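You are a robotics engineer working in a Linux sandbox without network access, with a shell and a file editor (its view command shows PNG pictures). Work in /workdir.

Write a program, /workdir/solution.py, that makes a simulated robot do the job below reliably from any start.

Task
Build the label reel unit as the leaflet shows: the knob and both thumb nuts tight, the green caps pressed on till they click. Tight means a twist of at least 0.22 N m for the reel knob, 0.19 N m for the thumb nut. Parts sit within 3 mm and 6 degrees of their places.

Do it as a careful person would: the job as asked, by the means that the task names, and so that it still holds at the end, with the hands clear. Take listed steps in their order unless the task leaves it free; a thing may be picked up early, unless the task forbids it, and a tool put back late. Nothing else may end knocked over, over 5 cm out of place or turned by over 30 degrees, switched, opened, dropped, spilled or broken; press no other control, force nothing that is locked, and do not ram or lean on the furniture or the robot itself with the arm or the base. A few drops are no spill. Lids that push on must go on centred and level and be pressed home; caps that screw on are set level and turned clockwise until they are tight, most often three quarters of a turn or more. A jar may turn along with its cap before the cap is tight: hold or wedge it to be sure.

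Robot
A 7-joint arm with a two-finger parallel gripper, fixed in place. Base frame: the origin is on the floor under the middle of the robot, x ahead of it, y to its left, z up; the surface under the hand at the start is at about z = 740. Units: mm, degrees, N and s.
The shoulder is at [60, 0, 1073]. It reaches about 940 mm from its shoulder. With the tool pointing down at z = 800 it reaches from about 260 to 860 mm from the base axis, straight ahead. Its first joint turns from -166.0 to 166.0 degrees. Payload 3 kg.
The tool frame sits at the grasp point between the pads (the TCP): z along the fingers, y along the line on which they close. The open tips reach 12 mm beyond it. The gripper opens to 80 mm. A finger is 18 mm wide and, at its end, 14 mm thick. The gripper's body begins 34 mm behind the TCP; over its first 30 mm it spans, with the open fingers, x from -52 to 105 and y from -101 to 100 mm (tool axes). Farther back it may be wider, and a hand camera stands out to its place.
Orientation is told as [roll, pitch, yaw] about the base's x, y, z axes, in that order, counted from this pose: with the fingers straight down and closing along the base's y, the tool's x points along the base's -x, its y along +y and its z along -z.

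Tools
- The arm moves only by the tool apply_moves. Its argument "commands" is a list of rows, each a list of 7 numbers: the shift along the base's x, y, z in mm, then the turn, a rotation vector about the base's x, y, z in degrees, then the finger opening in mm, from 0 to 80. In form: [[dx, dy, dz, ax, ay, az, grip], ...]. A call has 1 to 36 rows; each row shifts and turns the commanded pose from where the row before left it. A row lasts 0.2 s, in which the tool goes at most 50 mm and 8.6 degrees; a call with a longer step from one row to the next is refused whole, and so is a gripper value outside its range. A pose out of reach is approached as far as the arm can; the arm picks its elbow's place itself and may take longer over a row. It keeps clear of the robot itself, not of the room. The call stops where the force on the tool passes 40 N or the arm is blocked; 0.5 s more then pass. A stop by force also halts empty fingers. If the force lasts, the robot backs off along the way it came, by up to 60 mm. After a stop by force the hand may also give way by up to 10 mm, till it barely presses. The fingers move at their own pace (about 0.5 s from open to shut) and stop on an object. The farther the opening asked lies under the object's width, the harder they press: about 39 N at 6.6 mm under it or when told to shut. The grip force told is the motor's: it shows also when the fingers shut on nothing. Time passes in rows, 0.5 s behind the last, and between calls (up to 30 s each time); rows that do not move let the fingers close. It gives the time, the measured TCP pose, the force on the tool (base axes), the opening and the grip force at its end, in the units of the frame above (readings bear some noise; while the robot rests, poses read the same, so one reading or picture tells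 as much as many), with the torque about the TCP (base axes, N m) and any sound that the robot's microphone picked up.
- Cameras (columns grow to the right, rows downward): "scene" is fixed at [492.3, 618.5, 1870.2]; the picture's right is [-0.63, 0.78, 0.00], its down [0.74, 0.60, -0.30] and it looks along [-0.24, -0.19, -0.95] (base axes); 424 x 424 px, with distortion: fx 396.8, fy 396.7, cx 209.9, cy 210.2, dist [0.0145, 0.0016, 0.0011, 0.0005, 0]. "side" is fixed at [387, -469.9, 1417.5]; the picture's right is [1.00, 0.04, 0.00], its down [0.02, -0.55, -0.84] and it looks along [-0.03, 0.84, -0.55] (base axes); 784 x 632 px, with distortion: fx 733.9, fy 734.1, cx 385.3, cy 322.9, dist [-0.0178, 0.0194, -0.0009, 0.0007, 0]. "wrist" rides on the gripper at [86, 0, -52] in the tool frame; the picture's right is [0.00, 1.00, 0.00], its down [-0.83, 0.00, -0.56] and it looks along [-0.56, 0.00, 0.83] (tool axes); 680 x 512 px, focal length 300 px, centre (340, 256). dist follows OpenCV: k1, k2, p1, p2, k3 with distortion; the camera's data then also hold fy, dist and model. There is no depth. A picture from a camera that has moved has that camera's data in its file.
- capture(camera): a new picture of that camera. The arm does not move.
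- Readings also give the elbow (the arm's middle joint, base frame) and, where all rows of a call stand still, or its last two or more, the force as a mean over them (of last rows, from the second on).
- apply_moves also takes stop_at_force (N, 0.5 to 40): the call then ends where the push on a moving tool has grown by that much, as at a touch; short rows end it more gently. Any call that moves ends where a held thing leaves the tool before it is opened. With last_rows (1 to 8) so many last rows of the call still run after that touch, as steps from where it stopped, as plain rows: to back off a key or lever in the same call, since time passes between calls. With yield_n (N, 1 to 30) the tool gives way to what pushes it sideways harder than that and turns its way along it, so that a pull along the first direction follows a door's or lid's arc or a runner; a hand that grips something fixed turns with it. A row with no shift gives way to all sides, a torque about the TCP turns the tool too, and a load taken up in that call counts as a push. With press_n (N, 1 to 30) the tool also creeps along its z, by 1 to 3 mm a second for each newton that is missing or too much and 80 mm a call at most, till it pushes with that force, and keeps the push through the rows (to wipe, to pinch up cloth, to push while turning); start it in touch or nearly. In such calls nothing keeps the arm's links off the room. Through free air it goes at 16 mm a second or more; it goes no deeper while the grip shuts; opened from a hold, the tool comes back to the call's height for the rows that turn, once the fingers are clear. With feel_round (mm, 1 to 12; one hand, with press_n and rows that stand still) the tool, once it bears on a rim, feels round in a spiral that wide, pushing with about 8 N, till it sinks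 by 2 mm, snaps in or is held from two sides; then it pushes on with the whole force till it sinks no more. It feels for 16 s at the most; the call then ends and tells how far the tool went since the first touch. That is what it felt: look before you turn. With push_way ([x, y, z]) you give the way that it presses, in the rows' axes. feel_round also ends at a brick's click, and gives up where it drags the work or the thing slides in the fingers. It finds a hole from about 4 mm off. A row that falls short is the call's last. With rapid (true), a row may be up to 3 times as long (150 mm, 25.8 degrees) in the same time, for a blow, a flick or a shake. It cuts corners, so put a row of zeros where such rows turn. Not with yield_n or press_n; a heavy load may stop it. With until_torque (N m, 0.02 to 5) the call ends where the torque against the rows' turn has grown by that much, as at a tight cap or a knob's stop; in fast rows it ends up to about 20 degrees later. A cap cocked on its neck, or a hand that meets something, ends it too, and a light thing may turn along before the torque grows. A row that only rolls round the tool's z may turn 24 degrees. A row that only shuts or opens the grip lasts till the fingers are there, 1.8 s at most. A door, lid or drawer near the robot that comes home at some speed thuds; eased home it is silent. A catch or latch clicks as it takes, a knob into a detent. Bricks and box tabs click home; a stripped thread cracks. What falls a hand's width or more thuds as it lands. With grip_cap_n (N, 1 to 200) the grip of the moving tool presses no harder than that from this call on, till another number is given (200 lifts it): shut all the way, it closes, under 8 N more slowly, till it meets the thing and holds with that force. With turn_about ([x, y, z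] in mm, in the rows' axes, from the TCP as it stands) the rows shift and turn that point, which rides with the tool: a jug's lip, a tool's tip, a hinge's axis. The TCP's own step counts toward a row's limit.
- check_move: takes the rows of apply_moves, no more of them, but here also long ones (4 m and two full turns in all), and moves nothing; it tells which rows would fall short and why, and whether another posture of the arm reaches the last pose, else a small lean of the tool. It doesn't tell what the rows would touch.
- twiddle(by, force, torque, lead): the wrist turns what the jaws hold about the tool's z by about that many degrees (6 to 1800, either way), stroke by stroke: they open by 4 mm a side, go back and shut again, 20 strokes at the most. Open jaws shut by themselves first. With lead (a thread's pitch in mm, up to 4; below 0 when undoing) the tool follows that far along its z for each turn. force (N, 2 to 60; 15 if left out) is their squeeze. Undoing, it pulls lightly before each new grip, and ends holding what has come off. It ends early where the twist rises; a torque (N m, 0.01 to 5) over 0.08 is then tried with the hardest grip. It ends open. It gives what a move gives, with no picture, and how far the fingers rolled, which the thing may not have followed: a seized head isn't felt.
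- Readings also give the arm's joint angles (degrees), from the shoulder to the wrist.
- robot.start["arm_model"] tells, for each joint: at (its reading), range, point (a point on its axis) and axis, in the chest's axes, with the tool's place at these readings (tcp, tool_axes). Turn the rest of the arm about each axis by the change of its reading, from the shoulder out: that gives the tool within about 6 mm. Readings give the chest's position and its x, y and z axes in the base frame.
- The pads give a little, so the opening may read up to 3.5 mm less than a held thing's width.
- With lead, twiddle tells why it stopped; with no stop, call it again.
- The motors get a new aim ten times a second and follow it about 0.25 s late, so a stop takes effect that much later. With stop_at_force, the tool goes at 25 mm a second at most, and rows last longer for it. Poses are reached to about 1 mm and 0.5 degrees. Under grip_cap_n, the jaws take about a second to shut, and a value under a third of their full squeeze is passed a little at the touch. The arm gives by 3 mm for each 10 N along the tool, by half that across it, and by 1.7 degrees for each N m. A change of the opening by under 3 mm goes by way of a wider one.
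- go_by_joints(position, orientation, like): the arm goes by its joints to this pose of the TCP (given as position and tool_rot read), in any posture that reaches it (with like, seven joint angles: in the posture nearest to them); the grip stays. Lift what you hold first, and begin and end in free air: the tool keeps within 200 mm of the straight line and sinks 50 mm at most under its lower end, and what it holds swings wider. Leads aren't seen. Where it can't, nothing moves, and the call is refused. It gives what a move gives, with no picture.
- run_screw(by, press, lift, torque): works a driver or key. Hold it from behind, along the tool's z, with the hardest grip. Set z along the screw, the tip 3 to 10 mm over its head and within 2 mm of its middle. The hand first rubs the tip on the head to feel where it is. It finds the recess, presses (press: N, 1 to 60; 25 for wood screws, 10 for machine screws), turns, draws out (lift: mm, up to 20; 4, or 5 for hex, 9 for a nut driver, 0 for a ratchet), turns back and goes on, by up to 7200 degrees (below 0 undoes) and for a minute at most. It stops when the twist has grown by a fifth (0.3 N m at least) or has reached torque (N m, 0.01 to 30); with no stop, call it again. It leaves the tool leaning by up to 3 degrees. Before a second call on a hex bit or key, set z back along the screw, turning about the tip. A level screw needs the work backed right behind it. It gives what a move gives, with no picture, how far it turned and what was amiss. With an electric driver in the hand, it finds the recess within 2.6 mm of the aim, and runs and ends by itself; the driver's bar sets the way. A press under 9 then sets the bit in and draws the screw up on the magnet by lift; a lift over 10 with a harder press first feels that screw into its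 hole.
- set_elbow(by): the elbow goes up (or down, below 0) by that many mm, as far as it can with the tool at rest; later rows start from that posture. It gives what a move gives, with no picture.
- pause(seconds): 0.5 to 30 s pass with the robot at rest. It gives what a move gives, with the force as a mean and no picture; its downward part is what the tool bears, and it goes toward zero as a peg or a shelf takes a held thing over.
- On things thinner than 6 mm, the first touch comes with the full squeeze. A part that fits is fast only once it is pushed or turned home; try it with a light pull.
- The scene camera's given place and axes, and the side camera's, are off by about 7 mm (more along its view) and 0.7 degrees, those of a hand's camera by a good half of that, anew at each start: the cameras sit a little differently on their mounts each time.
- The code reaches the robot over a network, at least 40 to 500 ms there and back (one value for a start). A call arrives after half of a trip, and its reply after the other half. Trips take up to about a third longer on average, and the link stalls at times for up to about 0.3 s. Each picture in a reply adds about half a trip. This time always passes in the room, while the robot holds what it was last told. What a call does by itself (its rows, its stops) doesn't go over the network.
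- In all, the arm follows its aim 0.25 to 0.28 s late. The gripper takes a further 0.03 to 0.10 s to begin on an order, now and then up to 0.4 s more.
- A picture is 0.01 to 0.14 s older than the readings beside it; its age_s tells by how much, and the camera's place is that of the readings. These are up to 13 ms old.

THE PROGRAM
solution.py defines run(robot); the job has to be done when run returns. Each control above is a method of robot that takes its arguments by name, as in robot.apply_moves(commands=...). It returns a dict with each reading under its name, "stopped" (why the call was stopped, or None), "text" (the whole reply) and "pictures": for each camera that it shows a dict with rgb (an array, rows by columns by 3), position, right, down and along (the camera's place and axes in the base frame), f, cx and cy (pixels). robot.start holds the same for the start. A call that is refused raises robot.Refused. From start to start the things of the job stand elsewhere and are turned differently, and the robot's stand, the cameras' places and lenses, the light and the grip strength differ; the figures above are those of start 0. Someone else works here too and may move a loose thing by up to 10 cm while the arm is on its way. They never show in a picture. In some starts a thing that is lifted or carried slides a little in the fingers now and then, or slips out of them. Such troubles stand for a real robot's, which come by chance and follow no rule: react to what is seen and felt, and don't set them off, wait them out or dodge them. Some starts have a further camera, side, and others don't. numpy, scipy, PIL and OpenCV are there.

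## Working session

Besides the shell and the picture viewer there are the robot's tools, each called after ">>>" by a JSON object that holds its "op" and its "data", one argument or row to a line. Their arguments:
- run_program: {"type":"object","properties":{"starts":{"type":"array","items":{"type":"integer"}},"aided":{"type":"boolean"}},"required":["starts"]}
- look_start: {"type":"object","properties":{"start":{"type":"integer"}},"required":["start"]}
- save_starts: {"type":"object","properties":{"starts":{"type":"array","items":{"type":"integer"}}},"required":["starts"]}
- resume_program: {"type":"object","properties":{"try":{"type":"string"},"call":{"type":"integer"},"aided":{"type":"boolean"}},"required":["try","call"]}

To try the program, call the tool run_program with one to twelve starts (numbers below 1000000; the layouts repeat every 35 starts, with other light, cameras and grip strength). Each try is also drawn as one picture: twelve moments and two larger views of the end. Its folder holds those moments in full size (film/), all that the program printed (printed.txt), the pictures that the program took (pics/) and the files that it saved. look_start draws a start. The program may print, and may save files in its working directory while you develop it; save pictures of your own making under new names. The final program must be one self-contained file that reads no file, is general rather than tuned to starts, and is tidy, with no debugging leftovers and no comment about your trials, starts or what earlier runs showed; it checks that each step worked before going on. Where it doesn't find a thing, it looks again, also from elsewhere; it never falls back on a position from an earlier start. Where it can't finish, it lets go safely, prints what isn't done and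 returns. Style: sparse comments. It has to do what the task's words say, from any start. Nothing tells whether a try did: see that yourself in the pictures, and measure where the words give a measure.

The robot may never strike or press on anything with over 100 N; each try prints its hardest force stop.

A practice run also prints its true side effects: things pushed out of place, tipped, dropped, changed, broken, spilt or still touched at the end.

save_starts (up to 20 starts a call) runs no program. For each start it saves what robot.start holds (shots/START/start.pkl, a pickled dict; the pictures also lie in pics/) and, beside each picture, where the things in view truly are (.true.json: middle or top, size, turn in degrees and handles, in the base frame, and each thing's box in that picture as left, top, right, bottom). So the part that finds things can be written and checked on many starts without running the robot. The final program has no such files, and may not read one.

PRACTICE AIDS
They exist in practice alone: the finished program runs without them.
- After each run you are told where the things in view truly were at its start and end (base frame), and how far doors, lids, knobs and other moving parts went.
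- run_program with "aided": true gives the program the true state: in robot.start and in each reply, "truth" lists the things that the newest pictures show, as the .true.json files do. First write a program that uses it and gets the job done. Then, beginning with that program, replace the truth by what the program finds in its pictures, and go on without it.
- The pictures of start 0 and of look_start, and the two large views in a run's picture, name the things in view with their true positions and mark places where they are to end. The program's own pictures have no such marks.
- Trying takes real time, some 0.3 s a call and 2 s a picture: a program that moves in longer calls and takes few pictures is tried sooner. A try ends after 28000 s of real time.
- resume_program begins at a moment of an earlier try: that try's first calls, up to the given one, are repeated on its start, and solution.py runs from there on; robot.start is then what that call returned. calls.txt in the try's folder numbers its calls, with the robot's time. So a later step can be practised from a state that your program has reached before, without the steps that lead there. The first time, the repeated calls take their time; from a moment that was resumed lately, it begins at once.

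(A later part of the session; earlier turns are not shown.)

```bash
cd /workdir; cat dev/src/00_head.py dev/src/10_view.py dev/src/20_plate.py dev/src/30_arm.py
```

```text
"""Builds the label reel unit, step by step as its leaflet shows.

Lengths are in mm and angles in degrees. A hand pose is [x, y, z, yaw, pitch].
"""
import collections
import functools
import itertools

import cv2
import numpy as np
from scipy.optimize import least_squares
from scipy.spatial.transform import Rotation

UP = np.array([0.0, 0.0, 1.0])
FINGERS_DOWN = np.diag([-1.0, 1.0, -1.0])
LENS = np.array([86.0, 0.0, -52.0])
LENS_AXIS = np.array([-0.562, 0.0, 0.827])
BENCH_Z = 740.0

# The base plate, from the middle of its top: x to the right, y away from its label.
PLATE_HALF = (129.8, 74.9)
PLATE_HEIGHT = 20.0
LABEL = (-5.1, 95.1, -70.1, -55.9)
SPINDLE = (-75.0, 15.0)
DRIVE_SHAFT, PRESSURE_SHAFT = (50.75, -35.0), (76.25, -35.0)
GUIDE_SHAFTS = ((30.0, 45.0), (100.0, 45.0))
POSTS = ((15.0, -35.0), (112.0, -35.0))
PINS = ((-76.0, -58.0), (-54.0, -58.0))
SHAFTS = (DRIVE_SHAFT, PRESSURE_SHAFT) + GUIDE_SHAFTS
SPINDLE_TOP, SPINDLE_SHOULDER = 114.5, 97.5
SHAFT_TOP, POST_TOP, STUD_TOP, PIN_TOP = 77.0, 68.0, 95.5, 16.0


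class Trouble(Exception):
    """A step did not go as it should."""


class Slipped(Trouble):
    """The part has left the fingers."""


def turn(axis, angle):
    return Rotation.from_euler(axis, angle, degrees=True).as_matrix()


def hand_axes(yaw, pitch):
    return turn("ZY", [yaw, pitch]) @ FINGERS_DOWN


def wrap(angle, period=360.0):
    return (angle + period / 2) % period - period / 2


def bearing(vector):
    return np.degrees(np.arctan2(vector[1], vector[0]))


def unit(vectors):
    return vectors / (np.linalg.norm(vectors, axis=-1, keepdims=True) + 1e-12)


def angle_between(first, second):
    return np.degrees(np.arccos(np.clip(unit(first) @ unit(second), -1, 1)))


def swing(start, end):
    """The least turn that takes one direction to another."""
    return Rotation.from_rotvec(unit(np.cross(start, end)) * angle_between(start, end), degrees=True).as_matrix()


def circle(count, phase=0.0):
    angles = phase + np.arange(count) * 2 * np.pi / count
    return np.stack([np.cos(angles), np.sin(angles), 0 * angles], axis=1)


class Frame:
    def __init__(self, origin, axes):
        self.origin, self.axes = np.array(origin, float), np.array(axes, float)

    @property
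    def yaw(self):
        return bearing(self.axes[:, 0])

    def outward(self, points):
        return np.asarray(points, float) @ self.axes.T + self.origin

    def inward(self, points):
        return (np.asarray(points, float) - self.origin) @ self.axes

    def carry(self, frame):
        return Frame(self.outward(frame.origin), self.axes @ frame.axes)

    def locate(self, frame):
        return Frame(self.inward(frame.origin), self.axes.T @ frame.axes)


def level_frame(x, y, z, yaw):
    return Frame([x, y, z], turn("z", yaw))


def hand_frame(pose):
    return Frame(pose[:3], hand_axes(pose[3], pose[4]))
def hand_boxes(opening):
    """The hand as boxes (low corner, high corner) in the tool frame, fingers first."""
    half = opening / 2
    boxes = []
    for side in (-1, 1):
        for width, inner, outer, back, front in ((9, 0, 14, -8, 12), (10, 8, 21, -16, -8), (11, 8, 26, -34, -16)):
            y0, y1 = sorted((side * (half + inner), side * (half + outer)))
            boxes.append(((-width, y0, back), (width, y1, front)))
    boxes += [((-21, -102, -50), (21, 102, -34)), ((-27, -103, -80), (27, 103, -50)),
              ((-33, -103, -125), (33, 103, -80)), ((-53, -17, -80), (-25, 17, -41)),
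              ((69, -15, -84), (106, 15, -45)), ((25, -10, -106), (80, 10, -68)),
              ((-46, -46, -290), (46, 46, -110))]
    return np.array(boxes, float)


def box_corners(box):
    return np.array(list(itertools.product(*np.transpose(box))))


@functools.lru_cache(None)
def hand_points(opening):
    """Points all over the fingers, and all over the rest of the hand, in the tool frame."""
    def skin(box, spacing):
        lines = [np.linspace(low, high, int((high - low) / spacing) + 2) for low, high in box.T]
        points = np.stack(np.meshgrid(*lines), axis=-1).reshape(-1, 3)
        return points[((points == box[0]) | (points == box[1])).any(1)]

    boxes = hand_boxes(opening)
    return np.concatenate([skin(box, 6) for box in boxes[:6]]), np.concatenate([skin(box, 16) for box in boxes[6:]])


class View:
    """A picture with its camera; hand and opening are given for the wrist camera."""
    DECODE = ((np.arange(256) / 255.0) ** 2.2).astype(np.float32)

    def __init__(self, picture, hand=None, opening=80.0):
        self.rgb = np.asarray(picture["rgb"], np.uint8)
        origin = picture["position"] if hand is None else hand.outward(LENS)
        self.given = Frame(origin, np.array([picture[k] for k in ("right", "down", "along")]).T)
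        self.camera = self.given
        self.focal = np.array([picture["f"], picture.get("fy", picture["f"])])
        self.centre = np.array([picture["cx"], picture["cy"]]) - 0.5
        self.distortion = picture.get("dist")
        self.hand, self.opening = hand, opening
        self.colours = {}

    def corrected(self, mount):
        return self.given.carry(Frame(mount[:3], Rotation.from_rotvec(mount[3:], degrees=True).as_matrix()))

    def linear(self):
        return self.DECODE[self.rgb]

    def unhidden(self):
        mask = np.ones(self.rgb.shape[:2], np.uint8)
        if self.hand is not None:
            mask[-22:] = 0
            for box in hand_boxes(self.opening)[:6]:
                outline = cv2.convexHull(self.project(self.hand.outward(box_corners(box))).astype(np.int32))
                cv2.fillConvexPoly(mask, outline, 0)
        return cv2.erode(mask, np.ones((7, 7), np.uint8)).astype(np.float32)

    def classify(self, bench_colour):
        """Makes a soft map for each colour, judged against the bench's own colour and brightness."""
        logs = np.log(cv2.GaussianBlur(self.linear, (0, 0), 0.7) + 0.002) - bench_colour.astype(np.float32)
        red, blue, light = logs[..., 0] - logs[..., 1], logs[..., 2] - logs[..., 1], logs.mean(2)

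        def within(values, low, high, soft):
            return np.clip(np.minimum(values - low, high - values) / soft + 0.5, 0, 1)

        bench = within(red, -0.2, 0.19, 0.1) * within(blue, -0.22, 0.22, 0.15)
        if (bench > 0.8).sum() > 5000:
            light = light - np.clip(np.median(light[bench > 0.8]), -0.6, 0.6)
        neutral = within(red, 0.2, 0.75, 0.1) * within(blue, -0.4, 0.55, 0.15)
        olive = within(red, -0.05, 0.62, 0.1) * within(blue, -1.9, -0.25, 0.15)
        glare = within(self.linear[..., :2].min(2), 0.8, 9, 0.1)
        self.light = light
        self.colours = {
            "bench": bench,
            "tray": within(red, -0.5, 0.25, 0.1) * within(blue, 0.55, 1.3, 0.15),
            "grey": np.maximum(neutral * within(light, -0.9, 9, 0.4), glare),
            "cream": np.maximum(neutral * within(light, -1.1, 9, 0.4), olive),
            "black": within(red, 0.12, 0.8, 0.15) * within(blue, -0.25, 0.6, 0.15) * within(light, -9, -1.65, 0.7),
            "yellow": np.maximum(within(red, 0.28, 1.5, 0.2) * within(blue, -9, -0.35, 0.25), glare),
            "orange": within(red, 1.25, 9, 0.4) * within(blue, -9, 0.15, 0.3),
            "red": within(red, 1.25, 9, 0.4) * within(blue, -0.1, 1.35, 0.3),
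            "blue": within(red, -0.7, 0.4, 0.15) * within(blue + 0.8 * red, 1.1, 9, 0.2),
            "green": within(red, -9, -0.45, 0.25) * within(blue, -9, -0.22, 0.25),
        }

    def project(self, points, camera=None):
        local = (camera or self.camera).inward(points)
        flat = np.clip(local[..., :2] / np.maximum(local[..., 2:], 1.0), -5, 5)
        if self.distortion is not None:
            square = np.minimum((flat ** 2).sum(-1, keepdims=True), 1.0)
            flat = flat * (1 + self.distortion[0] * square + self.distortion[1] * square ** 2)
        return flat * self.focal + self.centre

    @staticmethod
    def sample(image, pixels):
        pixels = np.asarray(pixels, np.float32)
        count = pixels.size // 2
        table = np.zeros((count // 256 + 1, 256, 2), np.float32)
        table.reshape(-1, 2)[:count] = pixels.reshape(-1, 2)
        values = cv2.remap(image, table, None, cv2.INTER_LINEAR, borderMode=cv2.BORDER_CONSTANT)
        return values.reshape((-1,) + image.shape[2:])[:count].reshape(pixels.shape[:-1] + image.shape[2:])

    def shows(self, pixels):
        return self.sample(self.unhidden, pixels) > 0.99

    def edge_directions(self, points, tangents, outward):
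        pixels = self.project(points)
        along = unit(self.project(points + 0.1 * tangents) - pixels)
        across = along[:, ::-1] * [1, -1]
        flip = ((self.project(points + 0.1 * outward) - pixels) * across).sum(1) < 0
        across[flip] *= -1
        return pixels, across

    def find_edges(self, pixels, across, reach, sign=None):
        """Finds the edge near each pixel; sign tells where it must get brighter (1) or darker (-1)."""
        steps = np.arange(-reach - 1.5, reach + 1.6, 0.25)
        line = pixels[:, None] + steps[None, :, None] * across[:, None]
        along = across[:, None, ::-1] * [0.7, -0.7]
        profile = sum(self.sample(self.linear, line + k * along) for k in (-1, 0, 1)) / 3
        steps, rows = steps[3:-3], np.arange(len(pixels))
        change = profile[:, 6:] - profile[:, :-6]
        level = profile[:, 6:] + profile[:, :-6] + 0.01
        slope = np.linalg.norm(change, axis=2) / np.sqrt(3)
        contrast = np.linalg.norm(change / level, axis=2) / np.sqrt(3)
        if sign is not None:
            contrast = contrast * (change.mean(2) * sign[:, None] >= 0)
        best = np.argmax(contrast * np.exp(-0.5 * (steps / (1.2 * reach)) ** 2), axis=1)
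        near = np.abs(steps[None] - steps[best, None]) <= 1.0
        peak = np.argmax(slope * near, axis=1)
        weight = np.maximum(slope - 0.5 * slope[rows, peak, None], 0) * (np.abs(steps[None] - steps[peak, None]) <= 1.5)
        offset = (weight * steps).sum(1) / (weight.sum(1) + 1e-12)
        visible = self.shows(line[:, [0, -1]]).all(1)
        found = visible & (contrast[rows, best] > 0.07) & (np.abs(offset) < reach)
        return pixels + offset[:, None] * across, found, visible
def ground_grid(low, high, cell, z):
    x, y = np.meshgrid(np.arange(low[0], high[0], cell), np.arange(low[1], high[1], cell))
    return np.stack([x, y, np.full_like(x, z)], axis=-1)


def best_match(cues, grid, paint, radius, yaws):
    """Slides the pattern paint(x, y) over cues laid out on grid: (score, frame) of its best place."""
    step = grid[0, 1] - grid[0, 0]
    half = int(radius / np.linalg.norm(step))
    patch = ground_grid((-half, -half), (half + 1, half + 1), 1.0, 0.0) * np.linalg.norm(step)
    cues = (cues + np.random.default_rng(0).normal(0, 0.05, cues.shape)).astype(np.float32)
    best = (0.0, None)
    for yaw in yaws:
        x, y, _ = np.moveaxis(patch @ turn("z", yaw), -1, 0)
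        scores = cv2.matchTemplate(cues, paint(x, y).astype(np.float32), cv2.TM_CCOEFF_NORMED)
        _, score, _, (i, j) = cv2.minMaxLoc(scores)
        if score > best[0]:
            best = (score, level_frame(*grid[j + half, i + half], yaw + bearing(step)))
    return best


def match_plate(view, middle, span, cell, step):
    """Best match of the dark plate with its white label within span of middle: (score, frame)."""
    def paint(x, y):
        dark = -1.3 * ((np.abs(x) < PLATE_HALF[0]) & (np.abs(y) < PLATE_HALF[1]))
        label = (x > LABEL[0]) & (x < LABEL[1]) & (y > LABEL[2]) & (y < LABEL[3])
        return np.dstack([np.where(label, 2.0, dark), dark])

    grid = ground_grid(np.subtract(middle[:2], span + 175), np.add(middle[:2], span + 175), cell, BENCH_Z + PLATE_HEIGHT)
    pixels = view.project(grid)
    shown = view.shows(pixels)
    if shown.sum() * cell ** 2 < 200 ** 2:
        return 0.0, None
    logs = np.log(view.sample(cv2.GaussianBlur(view.linear, (0, 0), 0.7), pixels) + 0.003)
    cues = np.dstack([logs.mean(2), 3 * (logs[..., 1] - logs[..., 0])])
    cues = np.clip(cues - np.median(cues[shown], axis=0), -1.5, 1.5) * shown[..., None]
    return best_match(cues, grid, paint, 175, np.arange(0, 360, step))


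def plate_edges(eye):
    """Edge points of the bare plate seen from eye: points, tangents, outward ways, signs."""
    rows = []

    def line(start, end, outward, sign, count):
        start, end = np.array(start, float), np.array(end, float)
        for t in np.linspace(0, 1, count + 2)[1:-1]:
            rows.append([*(start + t * (end - start)), *unit(end - start), *outward, sign])

    def shaft(place, radius, low, high, count):
        foot = np.array([*place, 0.0])
        towards = (eye - foot) * [1, 1, 0]
        share = min(radius / np.linalg.norm(towards), 0.99)
        for side in (-1, 1):
            outward = unit(towards) * share + side * np.cross(UP, unit(towards)) * np.sqrt(1 - share ** 2)
            line(foot + radius * outward + low * UP, foot + radius * outward + high * UP, outward, 0, count)

    x, y = PLATE_HALF
    for side in (-1, 1):
        if side * eye[0] < x - 10:
            line((side * x, -y, -1.2), (side * x, y, -1.2), (side, 0, 0), 1, 20)
        if side * eye[1] < y - 10:
            line((-x, side * y, -1.2), (x, side * y, -1.2), (0, side, 0), 1, 30)
    for side, x, y in ((-1, LABEL[0], LABEL[2]), (1, LABEL[1], LABEL[3])):
        line((LABEL[0], y, 0.2), (LABEL[1], y, 0.2), (0, side, 0), -1, 20)
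        line((x, LABEL[2], 0.2), (x, LABEL[3], 0.2), (side, 0, 0), -1, 5)
    for place in SHAFTS:
        foot = np.array([*place, 0.0])
        for outward in circle(12):
            height = 0.0 if outward @ (eye - foot) > 0 else 2.6
            rows.append([*(foot + 6.5 * outward + height * UP), *np.cross(UP, outward), *outward, -1])
        shaft(place, 3.9, 45, 72, 6)
    for place in POSTS:
        shaft(place, 5.95, 15, 65, 10)
        shaft(place, 2.95, 75, 93, 5)
    shaft(SPINDLE, 5.9, 50, 95, 16)
    rows = np.array(rows)
    return rows[:, :3], rows[:, 3:6], rows[:, 6:9], rows[:, 9]


def fit_plate(views, plate, mount, reaches):
    """Fits the plate's place and the wrist camera's mount to the edges; also gives the share that fit."""
    values = np.array([*plate.origin, plate.yaw, *mount])
    stiffness = np.array([0.1, 0.1, 0.1, 1.0, 1.0, 1.0]) * (1 if len(views) > 2 else 30)
    for reach in reaches:
        plate, sightings, expected = level_frame(*values[:4]), [], 0
        for view in views:
            view.camera = view.corrected(values[4:])
            points, tangents, outward, sign = plate_edges(plate.inward(view.camera.origin))
            pixels, across = view.edge_directions(plate.outward(points), tangents @ plate.axes.T, outward @ plate.axes.T)
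            edges, found, visible = view.find_edges(pixels, across, reach, sign)
            sightings.append((view, points[found], edges[found], across[found]))
            expected += visible.sum()

        def misses(trial):
            frame = level_frame(*trial[:4])
            gaps = [((edges - view.project(frame.outward(points), view.corrected(trial[4:]))) * across).sum(1)
                    for view, points, edges, across in sightings]
            return np.concatenate(gaps + [trial[4:] * stiffness])

        fit = least_squares(misses, values, loss="soft_l1", f_scale=0.3, max_nfev=15)
        values = fit.x
    for view in views:
        view.camera = view.corrected(values[4:])
    return level_frame(*values[:4]), values[4:], (np.abs(fit.fun[:-6]) < 0.7).sum() / max(expected, 100)
class Arm:
    """Moves the hand by poses and keeps track of what it was last told."""
    ROLL_RANGE = (-95.0, 197.0)
    UPPER_ARM, FOREARM = 326.6, 392.8

    def __init__(self, robot):
        self.robot = robot
        start = robot.start
        self.shoulder = np.add(start["chest position"], start["arm_model"]["point"][0])
        self.mount = np.zeros(6)
        self.grip, self.sounds, self.held_width = 80.0, "", None
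        self.read(start, adopt=True)
        _ARM[0] = self  #dev

    def read(self, reply, adopt=False):
        self.reply = reply
        if _ARM[0] and (reply.get("stopped") and "as was asked" not in reply["stopped"] or reply.get("heard")):  #dev
            log("    [", (reply["stopped"] or "")[8:90], reply.get("heard", ""), reply.get("stops so far", ""), "]")  #dev
        self.hand = Frame(reply["position"], turn("xyz", reply["tool_rot"]) @ FINGERS_DOWN)
        self.width = reply["width"]
        self.sounds += " " + str(reply.get("heard", ""))
        self.force = np.array(reply.get("mean force", reply["force"]))
        if adopt or "commanded pose is now" in reply["text"]:
            self.aim = self.hand
        return reply

    def check_grip(self):
        if self.held_width and (self.width < self.held_width - 5 or "left the tool" in (self.reply["stopped"] or "")):
            self.held_width = None
            raise Slipped("it slipped out of the fingers")

    @property
    def pose(self):
        yaw, pitch, _ = Rotation.from_matrix(self.aim.axes @ FINGERS_DOWN).as_euler("ZYX", degrees=True)
        return np.array([*self.aim.origin, yaw, pitch])

    def azimuth(self, point):
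        return bearing(point[:2] - self.shoulder[:2])

    def radius(self, point):
        return np.linalg.norm(point[:2] - self.shoulder[:2])

    def roll(self, pose):
        """How far the wrist is turned from having the camera on the robot's side."""
        middle = np.mean(self.ROLL_RANGE)
        return wrap(pose[3] - self.azimuth(pose) - middle) + middle

    def wrist(self, pose):
        """The wrist joint's place, from the shoulder."""
        way = hand_axes(*pose[3:])[:, 2]
        outward = pose[:3] - 207 * way - self.shoulder
        return outward - 88 * unit(outward - (outward @ way) * way)

    def stretch(self, pose):
        """How far the wrist joint is beyond its greatest distance from the shoulder."""
        return np.linalg.norm(self.wrist(pose)) - self.UPPER_ARM - self.FOREARM + 3.5

    def reaches(self, pose):
        wrist, way, roll = self.wrist(pose), hand_axes(*pose[3:])[:, 2], self.roll(pose)
        span, ahead = np.linalg.norm(wrist), unit(wrist * [1, 1, 0])
        if self.stretch(pose) > 0 or min(self.radius(pose), self.radius(pose[:3] - 207 * way)) < 270:
            return False
        inner = np.arccos((span ** 2 + self.FOREARM ** 2 - self.UPPER_ARM ** 2) / (2 * span * self.FOREARM))
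        slope = np.arcsin(wrist[2] / span) - inner - np.radians(12)
        bend = np.degrees(np.arcsin(way @ (np.sin(slope) * ahead - np.cos(slope) * UP)))
        aside = abs(np.degrees(np.arcsin(way @ np.cross(UP, ahead))))
        return bend > 0.7 * aside - 22 and self.ROLL_RANGE[0] + aside / 2 <= roll <= self.ROLL_RANGE[1] - aside / 2

    def drawn_in(self, pose, spare=0.0):
        pose = pose.copy()
        while self.stretch(pose) > -spare and self.radius(pose) > 400:
            pose[:2] -= 4 * unit(pose[:2] - self.shoulder[:2])
        return pose

    def rows(self, frames):
        rows, last = [], self.aim
        for frame in frames:
            twist = Rotation.from_matrix(frame.axes @ last.axes.T).as_rotvec(degrees=True)
            rows.append([*map(float, frame.origin - last.origin), *map(float, twist), float(self.grip)])
            last = frame
        return rows

    def follow(self, frames, **options):
        """Runs one row for each frame; tells why it stopped, if it did."""
        frames = [step for last, frame in zip([self.aim] + frames, frames) for step in self.line(last, frame, 48, 8.4)]
        for first in range(0, len(frames), 36):
            batch, start = frames[first:first + 36], self.aim
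            rows = self.rows(batch)
            self.aim = batch[-1]
            stop = self.read(self.robot.apply_moves(commands=rows, **options))["stopped"]
            if stop and "on the row's line" in stop:
                way = unit(batch[-1].origin - start.origin)
                self.aim = Frame(start.origin + ((self.hand.origin - start.origin) @ way) * way, start.axes)
            elif stop:
                self.aim = self.hand
            self.check_grip()
            if stop:
                return stop
        return None

    @staticmethod
    def line(start, end, stride, sweep=5.0):
        twist = Rotation.from_matrix(end.axes @ start.axes.T).as_rotvec(degrees=True)
        count = int(max(np.linalg.norm(end.origin - start.origin) / stride, np.linalg.norm(twist) / sweep)) + 1
        return [Frame(start.origin + share * (end.origin - start.origin),
                      Rotation.from_rotvec(share * twist, degrees=True).as_matrix() @ start.axes)
                for share in np.arange(1, count + 1) / count]

    def shift(self, vector, stride=20.0, **options):
        return self.follow(self.line(self.aim, Frame(self.aim.origin + vector, self.aim.axes), stride), **options)

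    def set_grip(self, opening, **options):
        self.grip = float(np.clip(opening, 0, 80))
        return self.follow([self.aim] * 3, **options)

    def press(self, force, rows=8, **options):
        """Pushes straight down with this force."""
        rows = self.rows([self.aim] * rows)
        self.read(self.robot.apply_moves(commands=rows, press_n=force, push_way=[0, 0, -1], **options), adopt=True)
        self.check_grip()

    def is_at(self, frame):
        twist = Rotation.from_matrix(frame.axes @ self.hand.axes.T).magnitude()
        return np.linalg.norm(frame.origin - self.hand.origin) < 6 and twist < np.radians(2)

    def arc(self, start, end, stride=40.0):
        """Poses from start to end, swung round the shoulder so that the wrist stays in its range."""
        def polar(pose):
            return np.array([self.azimuth(pose), self.radius(pose), pose[2], self.roll(pose), pose[4]])

        first = polar(start)
        first[3] = wrap(first[3] + self.reply["joint angles"][6]) - self.reply["joint angles"][6]
        change = polar(end) - first
        length = np.linalg.norm([np.radians(change[0]) * max(first[1], first[1] + change[1]), *change[1:3]])
        count = int(max(length / stride, np.hypot(change[0] + change[3], change[4]) / 7.0)) + 1
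        poses = []
        for share in (np.arange(count) + 0.5) / count:
            azimuth, radius, z, roll, pitch = first + share * change
            place = self.shoulder[:2] + radius * turn("z", azimuth)[:2, 0]
            poses.append(self.drawn_in(np.array([*place, z, azimuth + roll, pitch])))
        return poses + [end]

    def rest(self, seconds=0.5):
        self.read(self.robot.pause(seconds=seconds))
        self.check_grip()

    def ease_to(self, frame):
        """Spirals in on a nearby frame, which keeps the joints from sticking short of it."""
        self.follow([Frame(frame.origin + size * turn("z", 90 * k)[:, 0], frame.axes)
                     for k, size in enumerate(np.linspace(2.2, 0, 12))])
        self.aim = Frame(self.hand.origin, frame.axes)

    def look(self):
        self.rest()
        if np.linalg.norm(self.hand.origin - self.aim.origin) > 1.8:
            self.aim = Frame(self.hand.origin, self.aim.axes)
        reply = self.robot.capture(camera="wrist")
        self.sounds += " " + str(reply.get("heard", ""))
        self.truth = reply.get("truth")  #dev
        view = View(reply["pictures"]["wrist"], self.hand, self.width)
        view.camera = view.corrected(self.mount)
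        keep(view)  #dev
        return view

    def viewpoint(self, target, distance, roll, pitch):
        """The pose that shows target in the middle of the wrist picture, or as nearly as the arm can."""
        def aimed(lean):
            yaw = self.azimuth(target) + roll
            pose = np.array([*(target - hand_axes(yaw, lean) @ (LENS + distance * LENS_AXIS)), yaw, lean])
            pose[3] += np.clip(self.roll(pose), *np.add(self.ROLL_RANGE, (5, -15))) - self.roll(pose)
            return pose

        for lean in sorted(np.arange(-15, 41, 5.0), key=lambda lean: abs(lean - pitch)):
            pose = aimed(pitch if abs(lean - pitch) < 2.6 else lean)
            if self.reaches(pose) and self.stretch(pose) < -15 and self.radius(pose) > 340:
                return pose
        pose = aimed(pitch)
        pose[:2] += unit(pose[:2] - self.shoulder[:2]) * max(0.0, 340 - self.radius(pose))
        return self.drawn_in(pose, 15)
```

```bash
cd /workdir; cat dev/src/40_parts.py dev/src/50_bench.py
```

```text
class Prism:
    """A convex outline drawn out from height low to high, with its rims bevelled."""

    def __init__(self, outline, low, high, bevel=0.5):
        self.outline, self.low, self.high, self.bevel = np.array(outline, float), low, high, bevel
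        self.sides = np.roll(self.outline, -1, axis=0) - self.outline
        self.normals = unit(np.cross(self.sides, UP))

    def corners(self):
        return np.concatenate([self.outline + self.low * UP, self.outline + self.high * UP])

    def skin(self):
        steps = np.linspace(0, 1, int(np.linalg.norm(self.sides, axis=1).max() / 10) + 1, endpoint=False)
        rim = (self.outline + steps[:, None, None] * self.sides).reshape(-1, 3)
        return np.concatenate([rim + self.low * UP, rim + self.high * UP, 0.5 * rim + self.low * UP])

    def hides(self, points, eye):
        """Whether the prism lies between the points and the eye."""
        normals = np.concatenate([self.normals, [UP, -UP]])
        limits = np.concatenate([(self.normals * self.outline).sum(1), [self.high, -self.low]]) + 0.2
        rate = (eye - points) @ normals.T
        crossing = (limits - points @ normals.T) / np.where(np.abs(rate) < 1e-9, 1e-9, rate)
        return np.where(rate < 0, crossing, 0).max(1) < np.where(rate >= 0, crossing, 1).min(1)

    def silhouette(self, eye, spacing):
        """Points, tangents and outward ways along the outline that the eye sees."""
        facing = ((eye - self.outline) * self.normals).sum(1) > 0
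        starts, spans, ways = [], [], []
        for height, way, seen in ((self.high, UP, eye[2] > self.high), (self.low, -UP, eye[2] < self.low)):
            rim = facing != seen
            outward = self.normals[rim] + way
            starts.append(self.outline[rim] + height * UP - outward * self.bevel / 2)
            spans.append(self.sides[rim])
            ways.append(outward)
        upright = facing != np.roll(facing, 1)
        starts.append(self.outline[upright] + (self.low + self.bevel) * UP)
        spans.append(np.tile((self.high - self.low - 2 * self.bevel) * UP, (upright.sum(), 1)))
        ways.append((self.normals + np.roll(self.normals, 1, axis=0))[upright])
        starts, spans, ways = map(np.concatenate, (starts, spans, ways))
        counts = np.maximum(np.linalg.norm(spans, axis=1) // spacing, 1).astype(int)
        index = np.repeat(np.arange(len(counts)), counts)
        share = (np.arange(len(index)) - np.repeat(np.cumsum(counts) - counts, counts) + 0.5) / counts[index]
        return starts[index] + share[:, None] * spans[index], unit(spans[index]), unit(ways[index])


def cylinder(radius, low, high, bevel=0.5, middle=(0, 0)):
    return Prism(1.003 * radius * circle(32) + [*middle, 0], low, high, bevel)


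def block(length, width, low, high, middle=(0, 0)):
    return Prism(np.array([(1, 1, 0), (-1, 1, 0), (-1, -1, 0), (1, -1, 0)]) * [length / 2, width / 2, 0] + [*middle, 0],
                 low, high, 0.2)


class Kind:
    """A sort of part, with its frame in the middle of its underside.

    Its last solid is gripped, at height hold. Holes (x, radius) lie in its top; marks (point, normal, radius)
    are dark openings that tell its top from its bottom. A two-way part is the same either way up.
    """

    def __init__(self, name, count, colour, solids, hold, holes=(), marks=(), two_way=False):
        self.name, self.count, self.colour, self.solids = name, count, colour, solids
        self.hold, self.holes, self.marks, self.two_way = hold, holes, marks, two_way
        self.corners = np.concatenate([solid.corners() for solid in solids])
        self.height = self.corners[:, 2].max()
        self.radius = np.linalg.norm(self.corners[:, :2], axis=1).max()
        self.middle = self.height / 2 * UP
        self.round = len(solids[0].outline) > 4
        self.skin = np.concatenate([solid.skin() for solid in solids])

    def face(self, ways):
        """The direction nearest to each way in which the part lies flat against a plane."""
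        if self.round:
            return unit(ways * np.where(np.abs(ways[..., 2:]) < 0.707, [1, 1, 0], [0, 0, 1]))
        return np.sign(ways) * (np.arange(3) == np.argmax(np.abs(ways), axis=-1)[..., None])

    def squared(self, axes, way):
        """The axes, turned so that the part lies flat against a plane with the normal way."""
        return swing(axes @ self.face(way @ axes), way) @ axes

    def width(self, across):
        face = self.face(np.array(across, float))
        return self.height if face[2] else np.ptp(self.solids[-1].corners() @ face)

    def about(self, middle, axes):
        return Frame(middle - axes @ self.middle, axes)

    def resting(self, place, axes):
        """The frame of the part lying with these axes on the point place."""
        return self.about(place - ((self.corners - self.middle) @ axes[2]).min() * UP, axes)

    def attitudes(self, leans):
        """The part's axes for these leans, in all directions."""
        found = []
        for lean, hinge in itertools.product(leans, "x" if self.round else "xy"):
            period = 180 if lean % 90 == 0 and len(self.solids) == 1 else 360
            steps = int(np.ceil(np.radians(period) * max(self.radius, self.height / 2) / 6))
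            steps = 1 if self.round and lean % 180 == 0 else steps
            if lean or hinge == "x":
                found += [turn("z", k * period / steps) @ turn(hinge, lean) for k in range(steps)]
        return found

    def edges(self, eye, spacing, outer_only):
        """Points, tangents and outward ways of the part's outline, or also of the edges within it."""
        pieces = []
        for solid in self.solids:
            points, tangents, ways = solid.silhouette(eye, spacing)
            keep = np.ones(len(points), bool)
            for other in self.solids:
                if other is not solid:
                    keep &= ~other.hides(points, eye)
                    if outer_only:
                        keep &= ~other.hides(points, 2 * points - eye)
            pieces.append((points[keep], tangents[keep], ways[keep]))
        if not outer_only and eye[2] > self.height + 10:
            for x, radius in self.holes:
                ways = circle(16)
                pieces.append((radius * ways + [x, 0, self.height], np.cross(UP, ways), ways))
        return [np.concatenate(piece) for piece in zip(*pieces)]

    def probes(self, eye, depth):
        """Points that the eye sees just inside the part's outline, just outside it, and well inside it."""
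        points, tangents, ways = self.edges(eye, max(self.radius, self.height / 2) / 8, True)
        across = unit(np.cross(tangents, eye - points))
        across *= np.sign((across * ways).sum(1, keepdims=True))
        return points - depth * across, points + depth * across, 0.6 * points + 0.4 * self.middle


COLLAR = Kind("spacer collar", 1, "orange", [cylinder(13, 0, 14)], 15.0, [(0, 7.2)], two_way=True)
FLANGE = Kind("reel flange", 2, "grey", [cylinder(48, 0, 4, 0.8), cylinder(15, 4, 22, 1.3)], 19.5, [(0, 7.3)])
ROLL = Kind("label roll", 1, "cream", [cylinder(29.6, 0, 60)], 58.0, [(0, 16.7)], two_way=True)
KNOB = Kind("reel knob", 1, "black", [cylinder(10, 0, 7.5), cylinder(17.9, 7.5, 21, 1.2)], 18.0, [(0, 4.6)])
SENSOR = Kind("label sensor", 1, "yellow", [block(18, 40, 0, 46)], 42.0,
              marks=[((9 * side, 0, 33), (side, 0, 0), 5) for side in (-1, 1)]
              + [((0, 11 * side, 0), (0, 0, -1), 3.5) for side in (-1, 1)])
DRIVE = Kind("drive roller", 1, "blue", [cylinder(12.9, 0, 64, 0.3)], 58.0, [(0, 5.0)], two_way=True)
PRESSURE = Kind("pressure roller", 1, "red", [cylinder(10.9, 0, 64, 0.3)], 58.0, [(0, 5.0)], two_way=True)
GUIDE = Kind("guide roller", 2, "grey", [cylinder(9, 0, 64, 0.3)], 58.0, [(0, 5.2)], two_way=True)
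CAP = Kind("shaft cap", 2, "green", [cylinder(8, 0, 16.3, 1.4)], 15.5, marks=[((0, 0, 0), (0, 0, -1), 4)])
BAR = Kind("bearing bar", 1, "grey", [block(124, 22, 0, 14)], 15.0,
           [(-48.5, 4.5), (-12.75, 5.5), (12.75, 5.5), (48.5, 4.5)], two_way=True)
NUT = Kind("thumb nut", 2, "yellow", [cylinder(7, 0, 4.7), cylinder(13.2, 4.7, 17, 0.8)], 15.5, [(0, 4.2)])
KINDS = (FLANGE, BAR, ROLL, SENSOR, DRIVE, PRESSURE, GUIDE, KNOB, COLLAR, NUT, CAP)


class Part:
    """A part on the bench; it is doubtful when it may be lying in any way, and missing when its place is not known."""

    def __init__(self, kind, frame):
        self.kind, self.frame = kind, frame
        self.fitted = self.missing = False
        self.doubtful = not self.upright
        self.failed_grasps = []

    @property
    def middle(self):
        return self.frame.outward(self.kind.middle)

    @property
    def upright(self):
        return angle_between(self.frame.axes[:, 2], UP) < 5


def colour_match(kind, frame, views, shifts, depth, relief=None):
    """For each shift of the part: how well its colour fills its outline and ends there, and in how many views."""
    total, weight = np.zeros(len(shifts)), np.zeros(len(shifts))
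    for view in views:
        eye = view.camera.origin
        probes = frame.outward(kind.probes(frame.inward(eye), depth))
        pixels = view.project(probes[:, None] + shifts[None, :, None])
        shown = view.shows(pixels).all(0)
        if relief is not None:
            shown &= ~relief.hides(probes[0], eye) & ~relief.hides(probes[1], eye)
        inside, outside, core = view.sample(view.colours[kind.colour], pixels)
        share = np.where(shown.mean(1) > 0.4, shown.mean(1), 0)
        total += share * ((0.6 * inside + 0.4 * core - outside) * shown).sum(1) / np.maximum(shown.sum(1), 1)
        weight += share
    return total / np.maximum(weight, 0.3), weight


def mark_match(kind, frame, views):
    """How clearly the part's dark openings show where they should; below 0 if they do not."""
    votes = []
    for view, (point, normal, radius) in itertools.product(views, kind.marks):
        point, normal = frame.outward(point), frame.axes @ normal
        ring = radius * circle(12) @ np.linalg.svd([normal])[2][[1, 2, 0]]
        inner, outer = view.project(point + 0.5 * ring), view.project(point + 1.5 * ring)
        if angle_between(view.camera.origin - point, normal) < 68 and view.shows(outer).all():
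            darker = np.median(view.sample(view.light, outer)) - view.sample(view.light, inner).mean()
            votes.append(np.clip(darker, 0, 0.6) - 0.2)
    return np.mean(votes) if votes else 0.0


def fit_edges(kind, frame, views, freedom, reaches, relief=None):
    """Fits the part to the edges. Each row of freedom is a shift and turn that costs as much as a small miss."""
    def moved(start, amounts):
        change = amounts @ freedom
        axes = Rotation.from_rotvec(change[3:], degrees=True).as_matrix() @ start.axes
        return kind.about(start.outward(kind.middle) + change[:3], axes)

    start, amounts, share = frame, np.zeros(len(freedom)), 0.0
    for reach in reaches:
        sightings, expected = [], 0
        for view in views:
            points, tangents, ways = kind.edges(frame.inward(view.camera.origin), 2.0, False)
            pixels, across = view.edge_directions(frame.outward(points), tangents @ frame.axes.T, ways @ frame.axes.T)
            edges, found, visible = view.find_edges(pixels, across, reach)
            if relief is not None:
                visible &= ~relief.hides(frame.outward(points), view.camera.origin)
            found &= visible
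            sightings.append((view, points[found], edges[found], across[found]))
            expected += visible.sum()

        def misses(trial):
            place = moved(start, trial)
            gaps = [((edges - view.project(place.outward(points))) * across).sum(1)
                    for view, points, edges, across in sightings]
            return np.concatenate(gaps + [0.3 * trial])

        fit = least_squares(misses, amounts, loss="soft_l1", f_scale=0.4, max_nfev=10)
        amounts, frame = fit.x, moved(start, fit.x)
        share = (np.abs(fit.fun[:-len(amounts)]) < 1.0).sum() / max(expected, 15)
    return frame, share
class Relief:
    """How high things stand over each spot of the bench, as a map in the plate's frame."""
    LOW, HIGH, CELL = np.array([-640.0, -420.0]), np.array([860.0, 560.0]), 2.0

    def __init__(self, plate, heights):
        self.plate, self.heights, self.widened = plate, heights, {}

    def cells(self, points):
        return (self.plate.inward(points)[..., :2] - self.LOW) / self.CELL

    def add(self, corners):
        outline = cv2.convexHull((self.cells(corners) * 16).astype(np.int32))
        mask = cv2.fillConvexPoly(np.zeros(self.heights.shape, np.uint8), outline, 1, shift=4)
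        self.raise_to(corners[:, 2].max(), mask > 0)

    def raise_to(self, heights, where=True):
        np.maximum(self.heights, heights, out=self.heights, where=where)
        self.widened = {}

    def under(self, points, margin=0):
        """The greatest height within margin of each point."""
        if margin not in self.widened:
            size = 2 * int(margin / self.CELL) + 1
            self.widened[margin] = cv2.dilate(self.heights, cv2.getStructuringElement(cv2.MORPH_ELLIPSE, (size, size)))
        i, j = np.moveaxis(np.rint(self.cells(points)).astype(int), -1, 0)
        return self.widened[margin][np.clip(j, 0, self.heights.shape[0] - 1), np.clip(i, 0, self.heights.shape[1] - 1)]

    def clearance(self, points, margin):
        return (points[:, 2] - self.under(points, margin)).min()

    def hides(self, points, eye):
        path = points[:, None] + np.arange(5.0, 200.0, 3.0)[:, None] * unit(eye - points)[:, None]
        return ((self.under(path) > path[..., 2] + 3) & (path[..., 2] < eye[2])).any(1)


class Bench:
    """What is known of the bench: the plate, what stands round it, and the parts."""
    AREA = ((-450.0, -280.0), (600.0, 380.0))
    TRAY_FLOOR, TRAY_RIM, PEG_TOP, CLUTTER = 5.0, 8.5, 21.0, 45.0

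    def __init__(self, plate, views):
        self.plate, self.z, self.parts = plate, plate.origin[2] - PLATE_HEIGHT, []
        self.colour = self.own_colour(views)
        for view in views:
            view.classify(self.colour)
        self.grid = plate.outward(ground_grid(Relief.LOW, Relief.HIGH, Relief.CELL, -PLATE_HEIGHT))
        self.fixed = Relief(plate, np.full(self.grid.shape[:2], self.z, np.float32))
        self.bare, self.seen = self.mosaic(views, "bench", 0.0)
        self.top = np.zeros(self.bare.shape, np.uint8)
        cv2.fillConvexPoly(self.top, cv2.convexHull(cv2.findNonZero(cv2.erode(
            (self.bare > 0.8).astype(np.uint8), np.ones((5, 5), np.uint8)))), 1)
        self.add_plate()
        self.leaflet = self.add_leaflet()
        self.add_trays(views)

    def own_colour(self, views):
        """The commonest colour round the plate, as logarithms of red, green and blue."""
        spots = ground_grid((-380, -230), (400, 100), 8.0, -PLATE_HEIGHT).reshape(-1, 3)
        spots = self.plate.outward(spots[(np.abs(spots[:, :2]) > np.add(PLATE_HALF, 20)).any(1)])
        logs = np.log(np.concatenate([view.sample(view.linear, view.project(spots))[view.shows(view.project(spots))]
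                                      for view in views]) + 0.002)
        hues, alike = logs - logs[:, 1:2], np.ones(len(logs), bool)
        for _ in range(4):
            alike = np.abs(hues - np.median(hues[alike], axis=0)).max(1) < 0.15
        return np.median(hues[alike], axis=0) + np.median(logs[alike, 1])

    def mosaic(self, views, colour, height):
        """The most that any view shows of a colour at each spot, and how many views show the spot."""
        most, count = np.zeros(self.grid.shape[:2], np.float32), np.zeros(self.grid.shape[:2], int)
        for view in views:
            pixels = view.project(self.grid + height * UP)
            shown = view.shows(pixels)
            most = np.maximum(most, view.sample(view.colours[colour], pixels) * shown)
            count += shown
        return most, count

    def add_plate(self):
        solids = [block(2 * PLATE_HALF[0], 2 * PLATE_HALF[1], -8, 0), cylinder(6, 0, SPINDLE_TOP, middle=SPINDLE)]
        solids += [block(26, 20, -20, -4, (x, y)) for x in (-105, 105) for y in (-80, 80)]
        solids += [cylinder(4, 0, SHAFT_TOP, middle=place) for place in SHAFTS]
        solids += [cylinder(6, 0, POST_TOP, middle=place) for place in POSTS]
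        solids += [cylinder(3, 0, STUD_TOP, middle=place) for place in POSTS]
        solids += [cylinder(3, 0, PIN_TOP, middle=place) for place in PINS]
        for solid in solids:
            self.fixed.add(self.plate.outward(solid.corners()))

    def add_leaflet(self):
        def paint(x, y):
            inside = (np.abs(x) < 214) & (y > 0)
            return np.where(inside, -1.0 * (y < 24), 1.0 * ((np.abs(x) < 234) & (y > -16) & (y < 24)))

        score, foot = best_match(np.where(self.seen > 0, self.bare, 0.5), self.grid, paint, 245, np.arange(-30, 31, 1.5))
        if score < 0.15:
            return None
        x, y, _ = np.moveaxis(foot.inward(self.grid), -1, 0)
        heights = np.clip(y + 2.5, 0, 156) * np.tan(np.radians(60)) * (np.abs(x) < 218) * (y < 300)
        self.fixed.raise_to(self.z + heights)
        return foot

    def add_trays(self, views):
        blue, _ = self.mosaic(views, "tray", 6.0)
        blue *= 1 - self.mosaic(views, "bench", 6.0)[0]
        self.trays = []
        for length, width, pegs in ((220, 70, ()), (212, 62, (-78, -26, 26, 78))):
            def paint(x, y):
                return 1.0 * ((np.abs(x) < length / 2) & (np.abs(y) < width / 2))

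            score, tray = best_match(blue, self.grid, paint, 125, np.arange(-90, 90, 6))
            if score < 0.5:
                continue
            _, tray = best_match(blue, self.grid, paint, 125, tray.yaw - self.plate.yaw + np.arange(-4, 4.1, 1))
            self.trays.append(tray)
            blue[paint(*np.moveaxis(tray.inward(self.grid)[..., :2], -1, 0)) > 0] = 0
            solids = [block(length, width, 0, self.TRAY_FLOOR)]
            solids += [block(length, 4, 0, self.TRAY_RIM, (0, side * (width / 2 - 2))) for side in (-1, 1)]
            solids += [block(4, width, 0, self.TRAY_RIM, (side * (length / 2 - 2), 0)) for side in (-1, 1)]
            solids += [cylinder(4, 0, self.PEG_TOP, middle=(x, 0)) for x in pegs]
            for solid in solids:
                self.fixed.add(tray.outward(solid.corners()))

    def add_clutter(self):
        """Whatever else covers the bench counts as a low obstacle."""
        known = self.relief().under(self.grid, 14) > self.z + 1
        other = ((self.bare < 0.3) & (self.seen > 0) & (self.top > 0) & ~known).astype(np.uint8)
        other = cv2.morphologyEx(other, cv2.MORPH_OPEN, np.ones((15, 15), np.uint8))
        self.fixed.raise_to(self.z + self.CLUTTER, other > 0)

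    def relief(self, *without, bare=False):
        """The bench with the parts on it, or with nothing but the parts."""
        relief = Relief(self.plate, np.full_like(self.fixed.heights, self.z) if bare else self.fixed.heights.copy())
        for part in self.parts:
            if part not in without:
                for solid in part.kind.solids:
                    relief.add(part.frame.outward(solid.corners()))
        return relief

    def covers(self, points):
        """Whether the bench top lies under these points."""
        i, j = np.moveaxis(np.rint(self.fixed.cells(points)).astype(int), -1, 0)
        return self.top[np.clip(j, 0, self.top.shape[0] - 1), np.clip(i, 0, self.top.shape[1] - 1)] > 0

    def floor(self, spots):
        """The height of the bench, tray or plate at these spots."""
        heights = self.fixed.under(spots)
        return np.where(heights < self.z + PLATE_HEIGHT - 1, np.minimum(heights, self.z + self.TRAY_FLOOR),
                        self.z + PLATE_HEIGHT)

    @staticmethod
    def sureness(kind, frame, views, share, relief):
        score, weight = colour_match(kind, frame, views, np.zeros((1, 3)), 2.0, relief)
        return (score[0] + share) / 2 * min(1.0, weight[0] / 0.6) * (score[0] > 0.3)

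    def settle(self, kind, frame, views, relief):
        """Refines a rough place of a part, keeping its height and lean: (how sure it is, frame)."""
        shifts = ground_grid((-4.5, -4.5), (5, 5), 1.5, 0.0).reshape(-1, 3)
        spins = not (kind.round and abs(frame.axes[2, 2]) > 0.95)
        trials = []
        for angle in (-4, 0, 4) if spins else (0,):
            trial = kind.about(frame.outward(kind.middle), turn("z", angle) @ frame.axes)
            scores, _ = colour_match(kind, trial, views, shifts, 1.5)
            trials.append((scores.max(), Frame(trial.origin + shifts[scores.argmax()], trial.axes)))
        frame = max(trials, key=lambda trial: trial[0])[1]
        freedom = np.diag([3.0, 3.0, 0.0, 0.0, 0.0, 8.0])[[True, True, False, False, False, spins]]
        frame, share = fit_edges(kind, frame, views, freedom, (3.0, 2.0, 1.5), relief)
        return self.sureness(kind, frame, views, share, relief), frame

    def identify(self, part, views):
        """Works out how the part lies, from close views of it: (how sure it is, frame)."""
        kind, relief = part.kind, self.relief(part)
        place = np.array([*part.middle[:2], self.floor(part.middle[None])[0]])
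        shifts = ground_grid((-15, -15), (16, 16), 3.0, 0.0).reshape(-1, 3)
        rough = []
        for axes in kind.attitudes((0, 14, 38, 65, 90) + ((115, 150, 180) if len(kind.solids) > 1 else ())):
            frame = kind.resting(place, axes)
            scores, _ = colour_match(kind, frame, views, shifts, 2.0, relief)
            rough.append((scores.max(), frame.outward(kind.middle) + shifts[scores.argmax()], axes))
        rough.sort(key=lambda entry: -entry[0])
        flips = [np.eye(3)] if kind.two_way else [np.eye(3), turn("y", 180)]
        found = []
        for (_, middle, axes), flip in itertools.product(rough[:5] + [next(r for r in rough if r[2][2, 2] > 0.999)], flips):
            freedom = np.diag([3.0, 3.0, 2.0, 8.0, 8.0, 8.0])
            frame, share = fit_edges(kind, kind.about(middle, axes @ flip), views, freedom, (6, 4, 2.5, 1.5), relief)
            sure = self.sureness(kind, frame, views, share, relief) + 0.3 * mark_match(kind, frame, views)
            flat = kind.squared(frame.axes, UP)
            if angle_between(flat[2], frame.axes[2]) < 5:
                sure, frame = sure + 0.02, kind.about(frame.outward(kind.middle), flat)
            found.append((sure, frame))
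        log("  identify", sorted({(round(float(s), 2), round(angle_between(f.axes[:, 2], UP))) for s, f in found}, reverse=True)[:6].__repr__())  #dev
        sure, frame = max(found, key=lambda entry: entry[0])
        if kind.two_way and frame.axes[2, 2] < 0:
            frame = kind.about(frame.outward(kind.middle), frame.axes @ turn("y", 180))
        return sure, frame

    def search(self, kind, views, fallen, near, without):
        """The likeliest place of a part of this kind that is not yet known: (how sure it is, frame)."""
        relief, others = self.relief(without), self.relief(without, bare=True)
        stances = kind.attitudes([0] if not fallen else [20] if kind is FLANGE else [90])
        spots = self.plate.outward(ground_grid(*self.AREA, 3.0, -PLATE_HEIGHT).reshape(-1, 3))
        if near is not None:
            spots = spots[np.linalg.norm((spots - near[0])[:, :2], axis=1) < near[1]]

        def free(places):
            room = self.covers(places) & (others.under(places, 5) < self.z + 4.5)
            return room & (self.fixed.under(places) < self.z + (PLATE_HEIGHT + 0.5 if near else self.TRAY_RIM + 1))

        spots = spots[free(spots)]
        spots[:, 2] = self.floor(spots)
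        lift = kind.resting(np.zeros(3), stances[0]).outward(kind.middle)
        votes, shown = [], []
        for view in views:
            pixels = view.project(spots + lift)
            shown.append(view.shows(pixels))
            votes.append(view.sample(cv2.blur(view.colours[kind.colour], (7, 7)), pixels) * shown[-1])
        likely = np.sum(votes, 0) > np.maximum(0.45 * np.sum(shown, 0), 0.3)
        spots, shown = spots[likely], np.array(shown)[:, likely]
        _, tiles = np.unique(spots[:, :2] // 48, axis=0, return_inverse=True)
        rough = []
        for tile in np.unique(tiles):
            here = tiles.ravel() == tile
            middle = spots[here].mean(0)
            chosen = [view for view, sees in zip(views, shown) if sees[here].mean() > 0.5]
            chosen = sorted(chosen, key=lambda view: np.linalg.norm(view.camera.origin - middle))[:4]
            best = (0.2, None, None)
            for axes in stances if chosen else ():
                frame = kind.resting(middle, axes)
                scores, weights = colour_match(kind, frame, chosen, spots[here] - middle, 2.5)
                scores *= np.minimum(1.0, 0.7 + 0.15 * weights)
                if scores.max() > best[0]:
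                    best = (scores.max(), Frame(frame.origin + spots[here][scores.argmax()] - middle, axes), chosen)
            if best[1] is not None:
                rough.append(best)
        rough.sort(key=lambda entry: -entry[0])
        found = [self.settle(kind, frame, chosen, relief) for _, frame, chosen in rough[:6]]
        found = [entry for entry in found if free(entry[1].outward([kind.middle]))[0]]
        return max(found, key=lambda entry: entry[0], default=(0.0, None))

    def find(self, kind, views, near=None, without=None, enough=0.55):
        """The frame of a part of this kind, standing or fallen, if the views show one."""
        sure, frame = self.search(kind, views, False, near, without)
        first = sure  #dev
        if sure < 0.75:
            fallen = self.search(kind, views, True, near, without)
            sure, frame = fallen if fallen[0] > sure + 0.03 else (sure, frame)
        log("  find", kind.name, first, sure, *(() if frame is None else (frame.outward(kind.middle), "FALLEN" * int(frame.axes[2, 2] < 0.9))))  #dev
        return frame if sure > enough else None

    def follow(self, view):
        """Keeps up with the loose parts that have left their places in this view."""
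        for part in self.parts:
            if part.fitted or np.linalg.norm(part.middle - view.camera.origin) > 480:
                continue
            score, weight = colour_match(part.kind, part.frame, [view], np.zeros((1, 3)), 2.0, self.relief(part))
            if weight[0] > 0.7 and score[0] > 0.7:
                part.missing = False
            elif weight[0] > 0.7 and score[0] < 0.4:
                log("  gone?", part.kind.name, part.middle, score[0], weight[0])  #dev
                frame = self.find(part.kind, [view], (part.middle, 130), part)
                part.frame, part.missing = frame or part.frame, frame is None
                part.doubtful |= not part.upright
```

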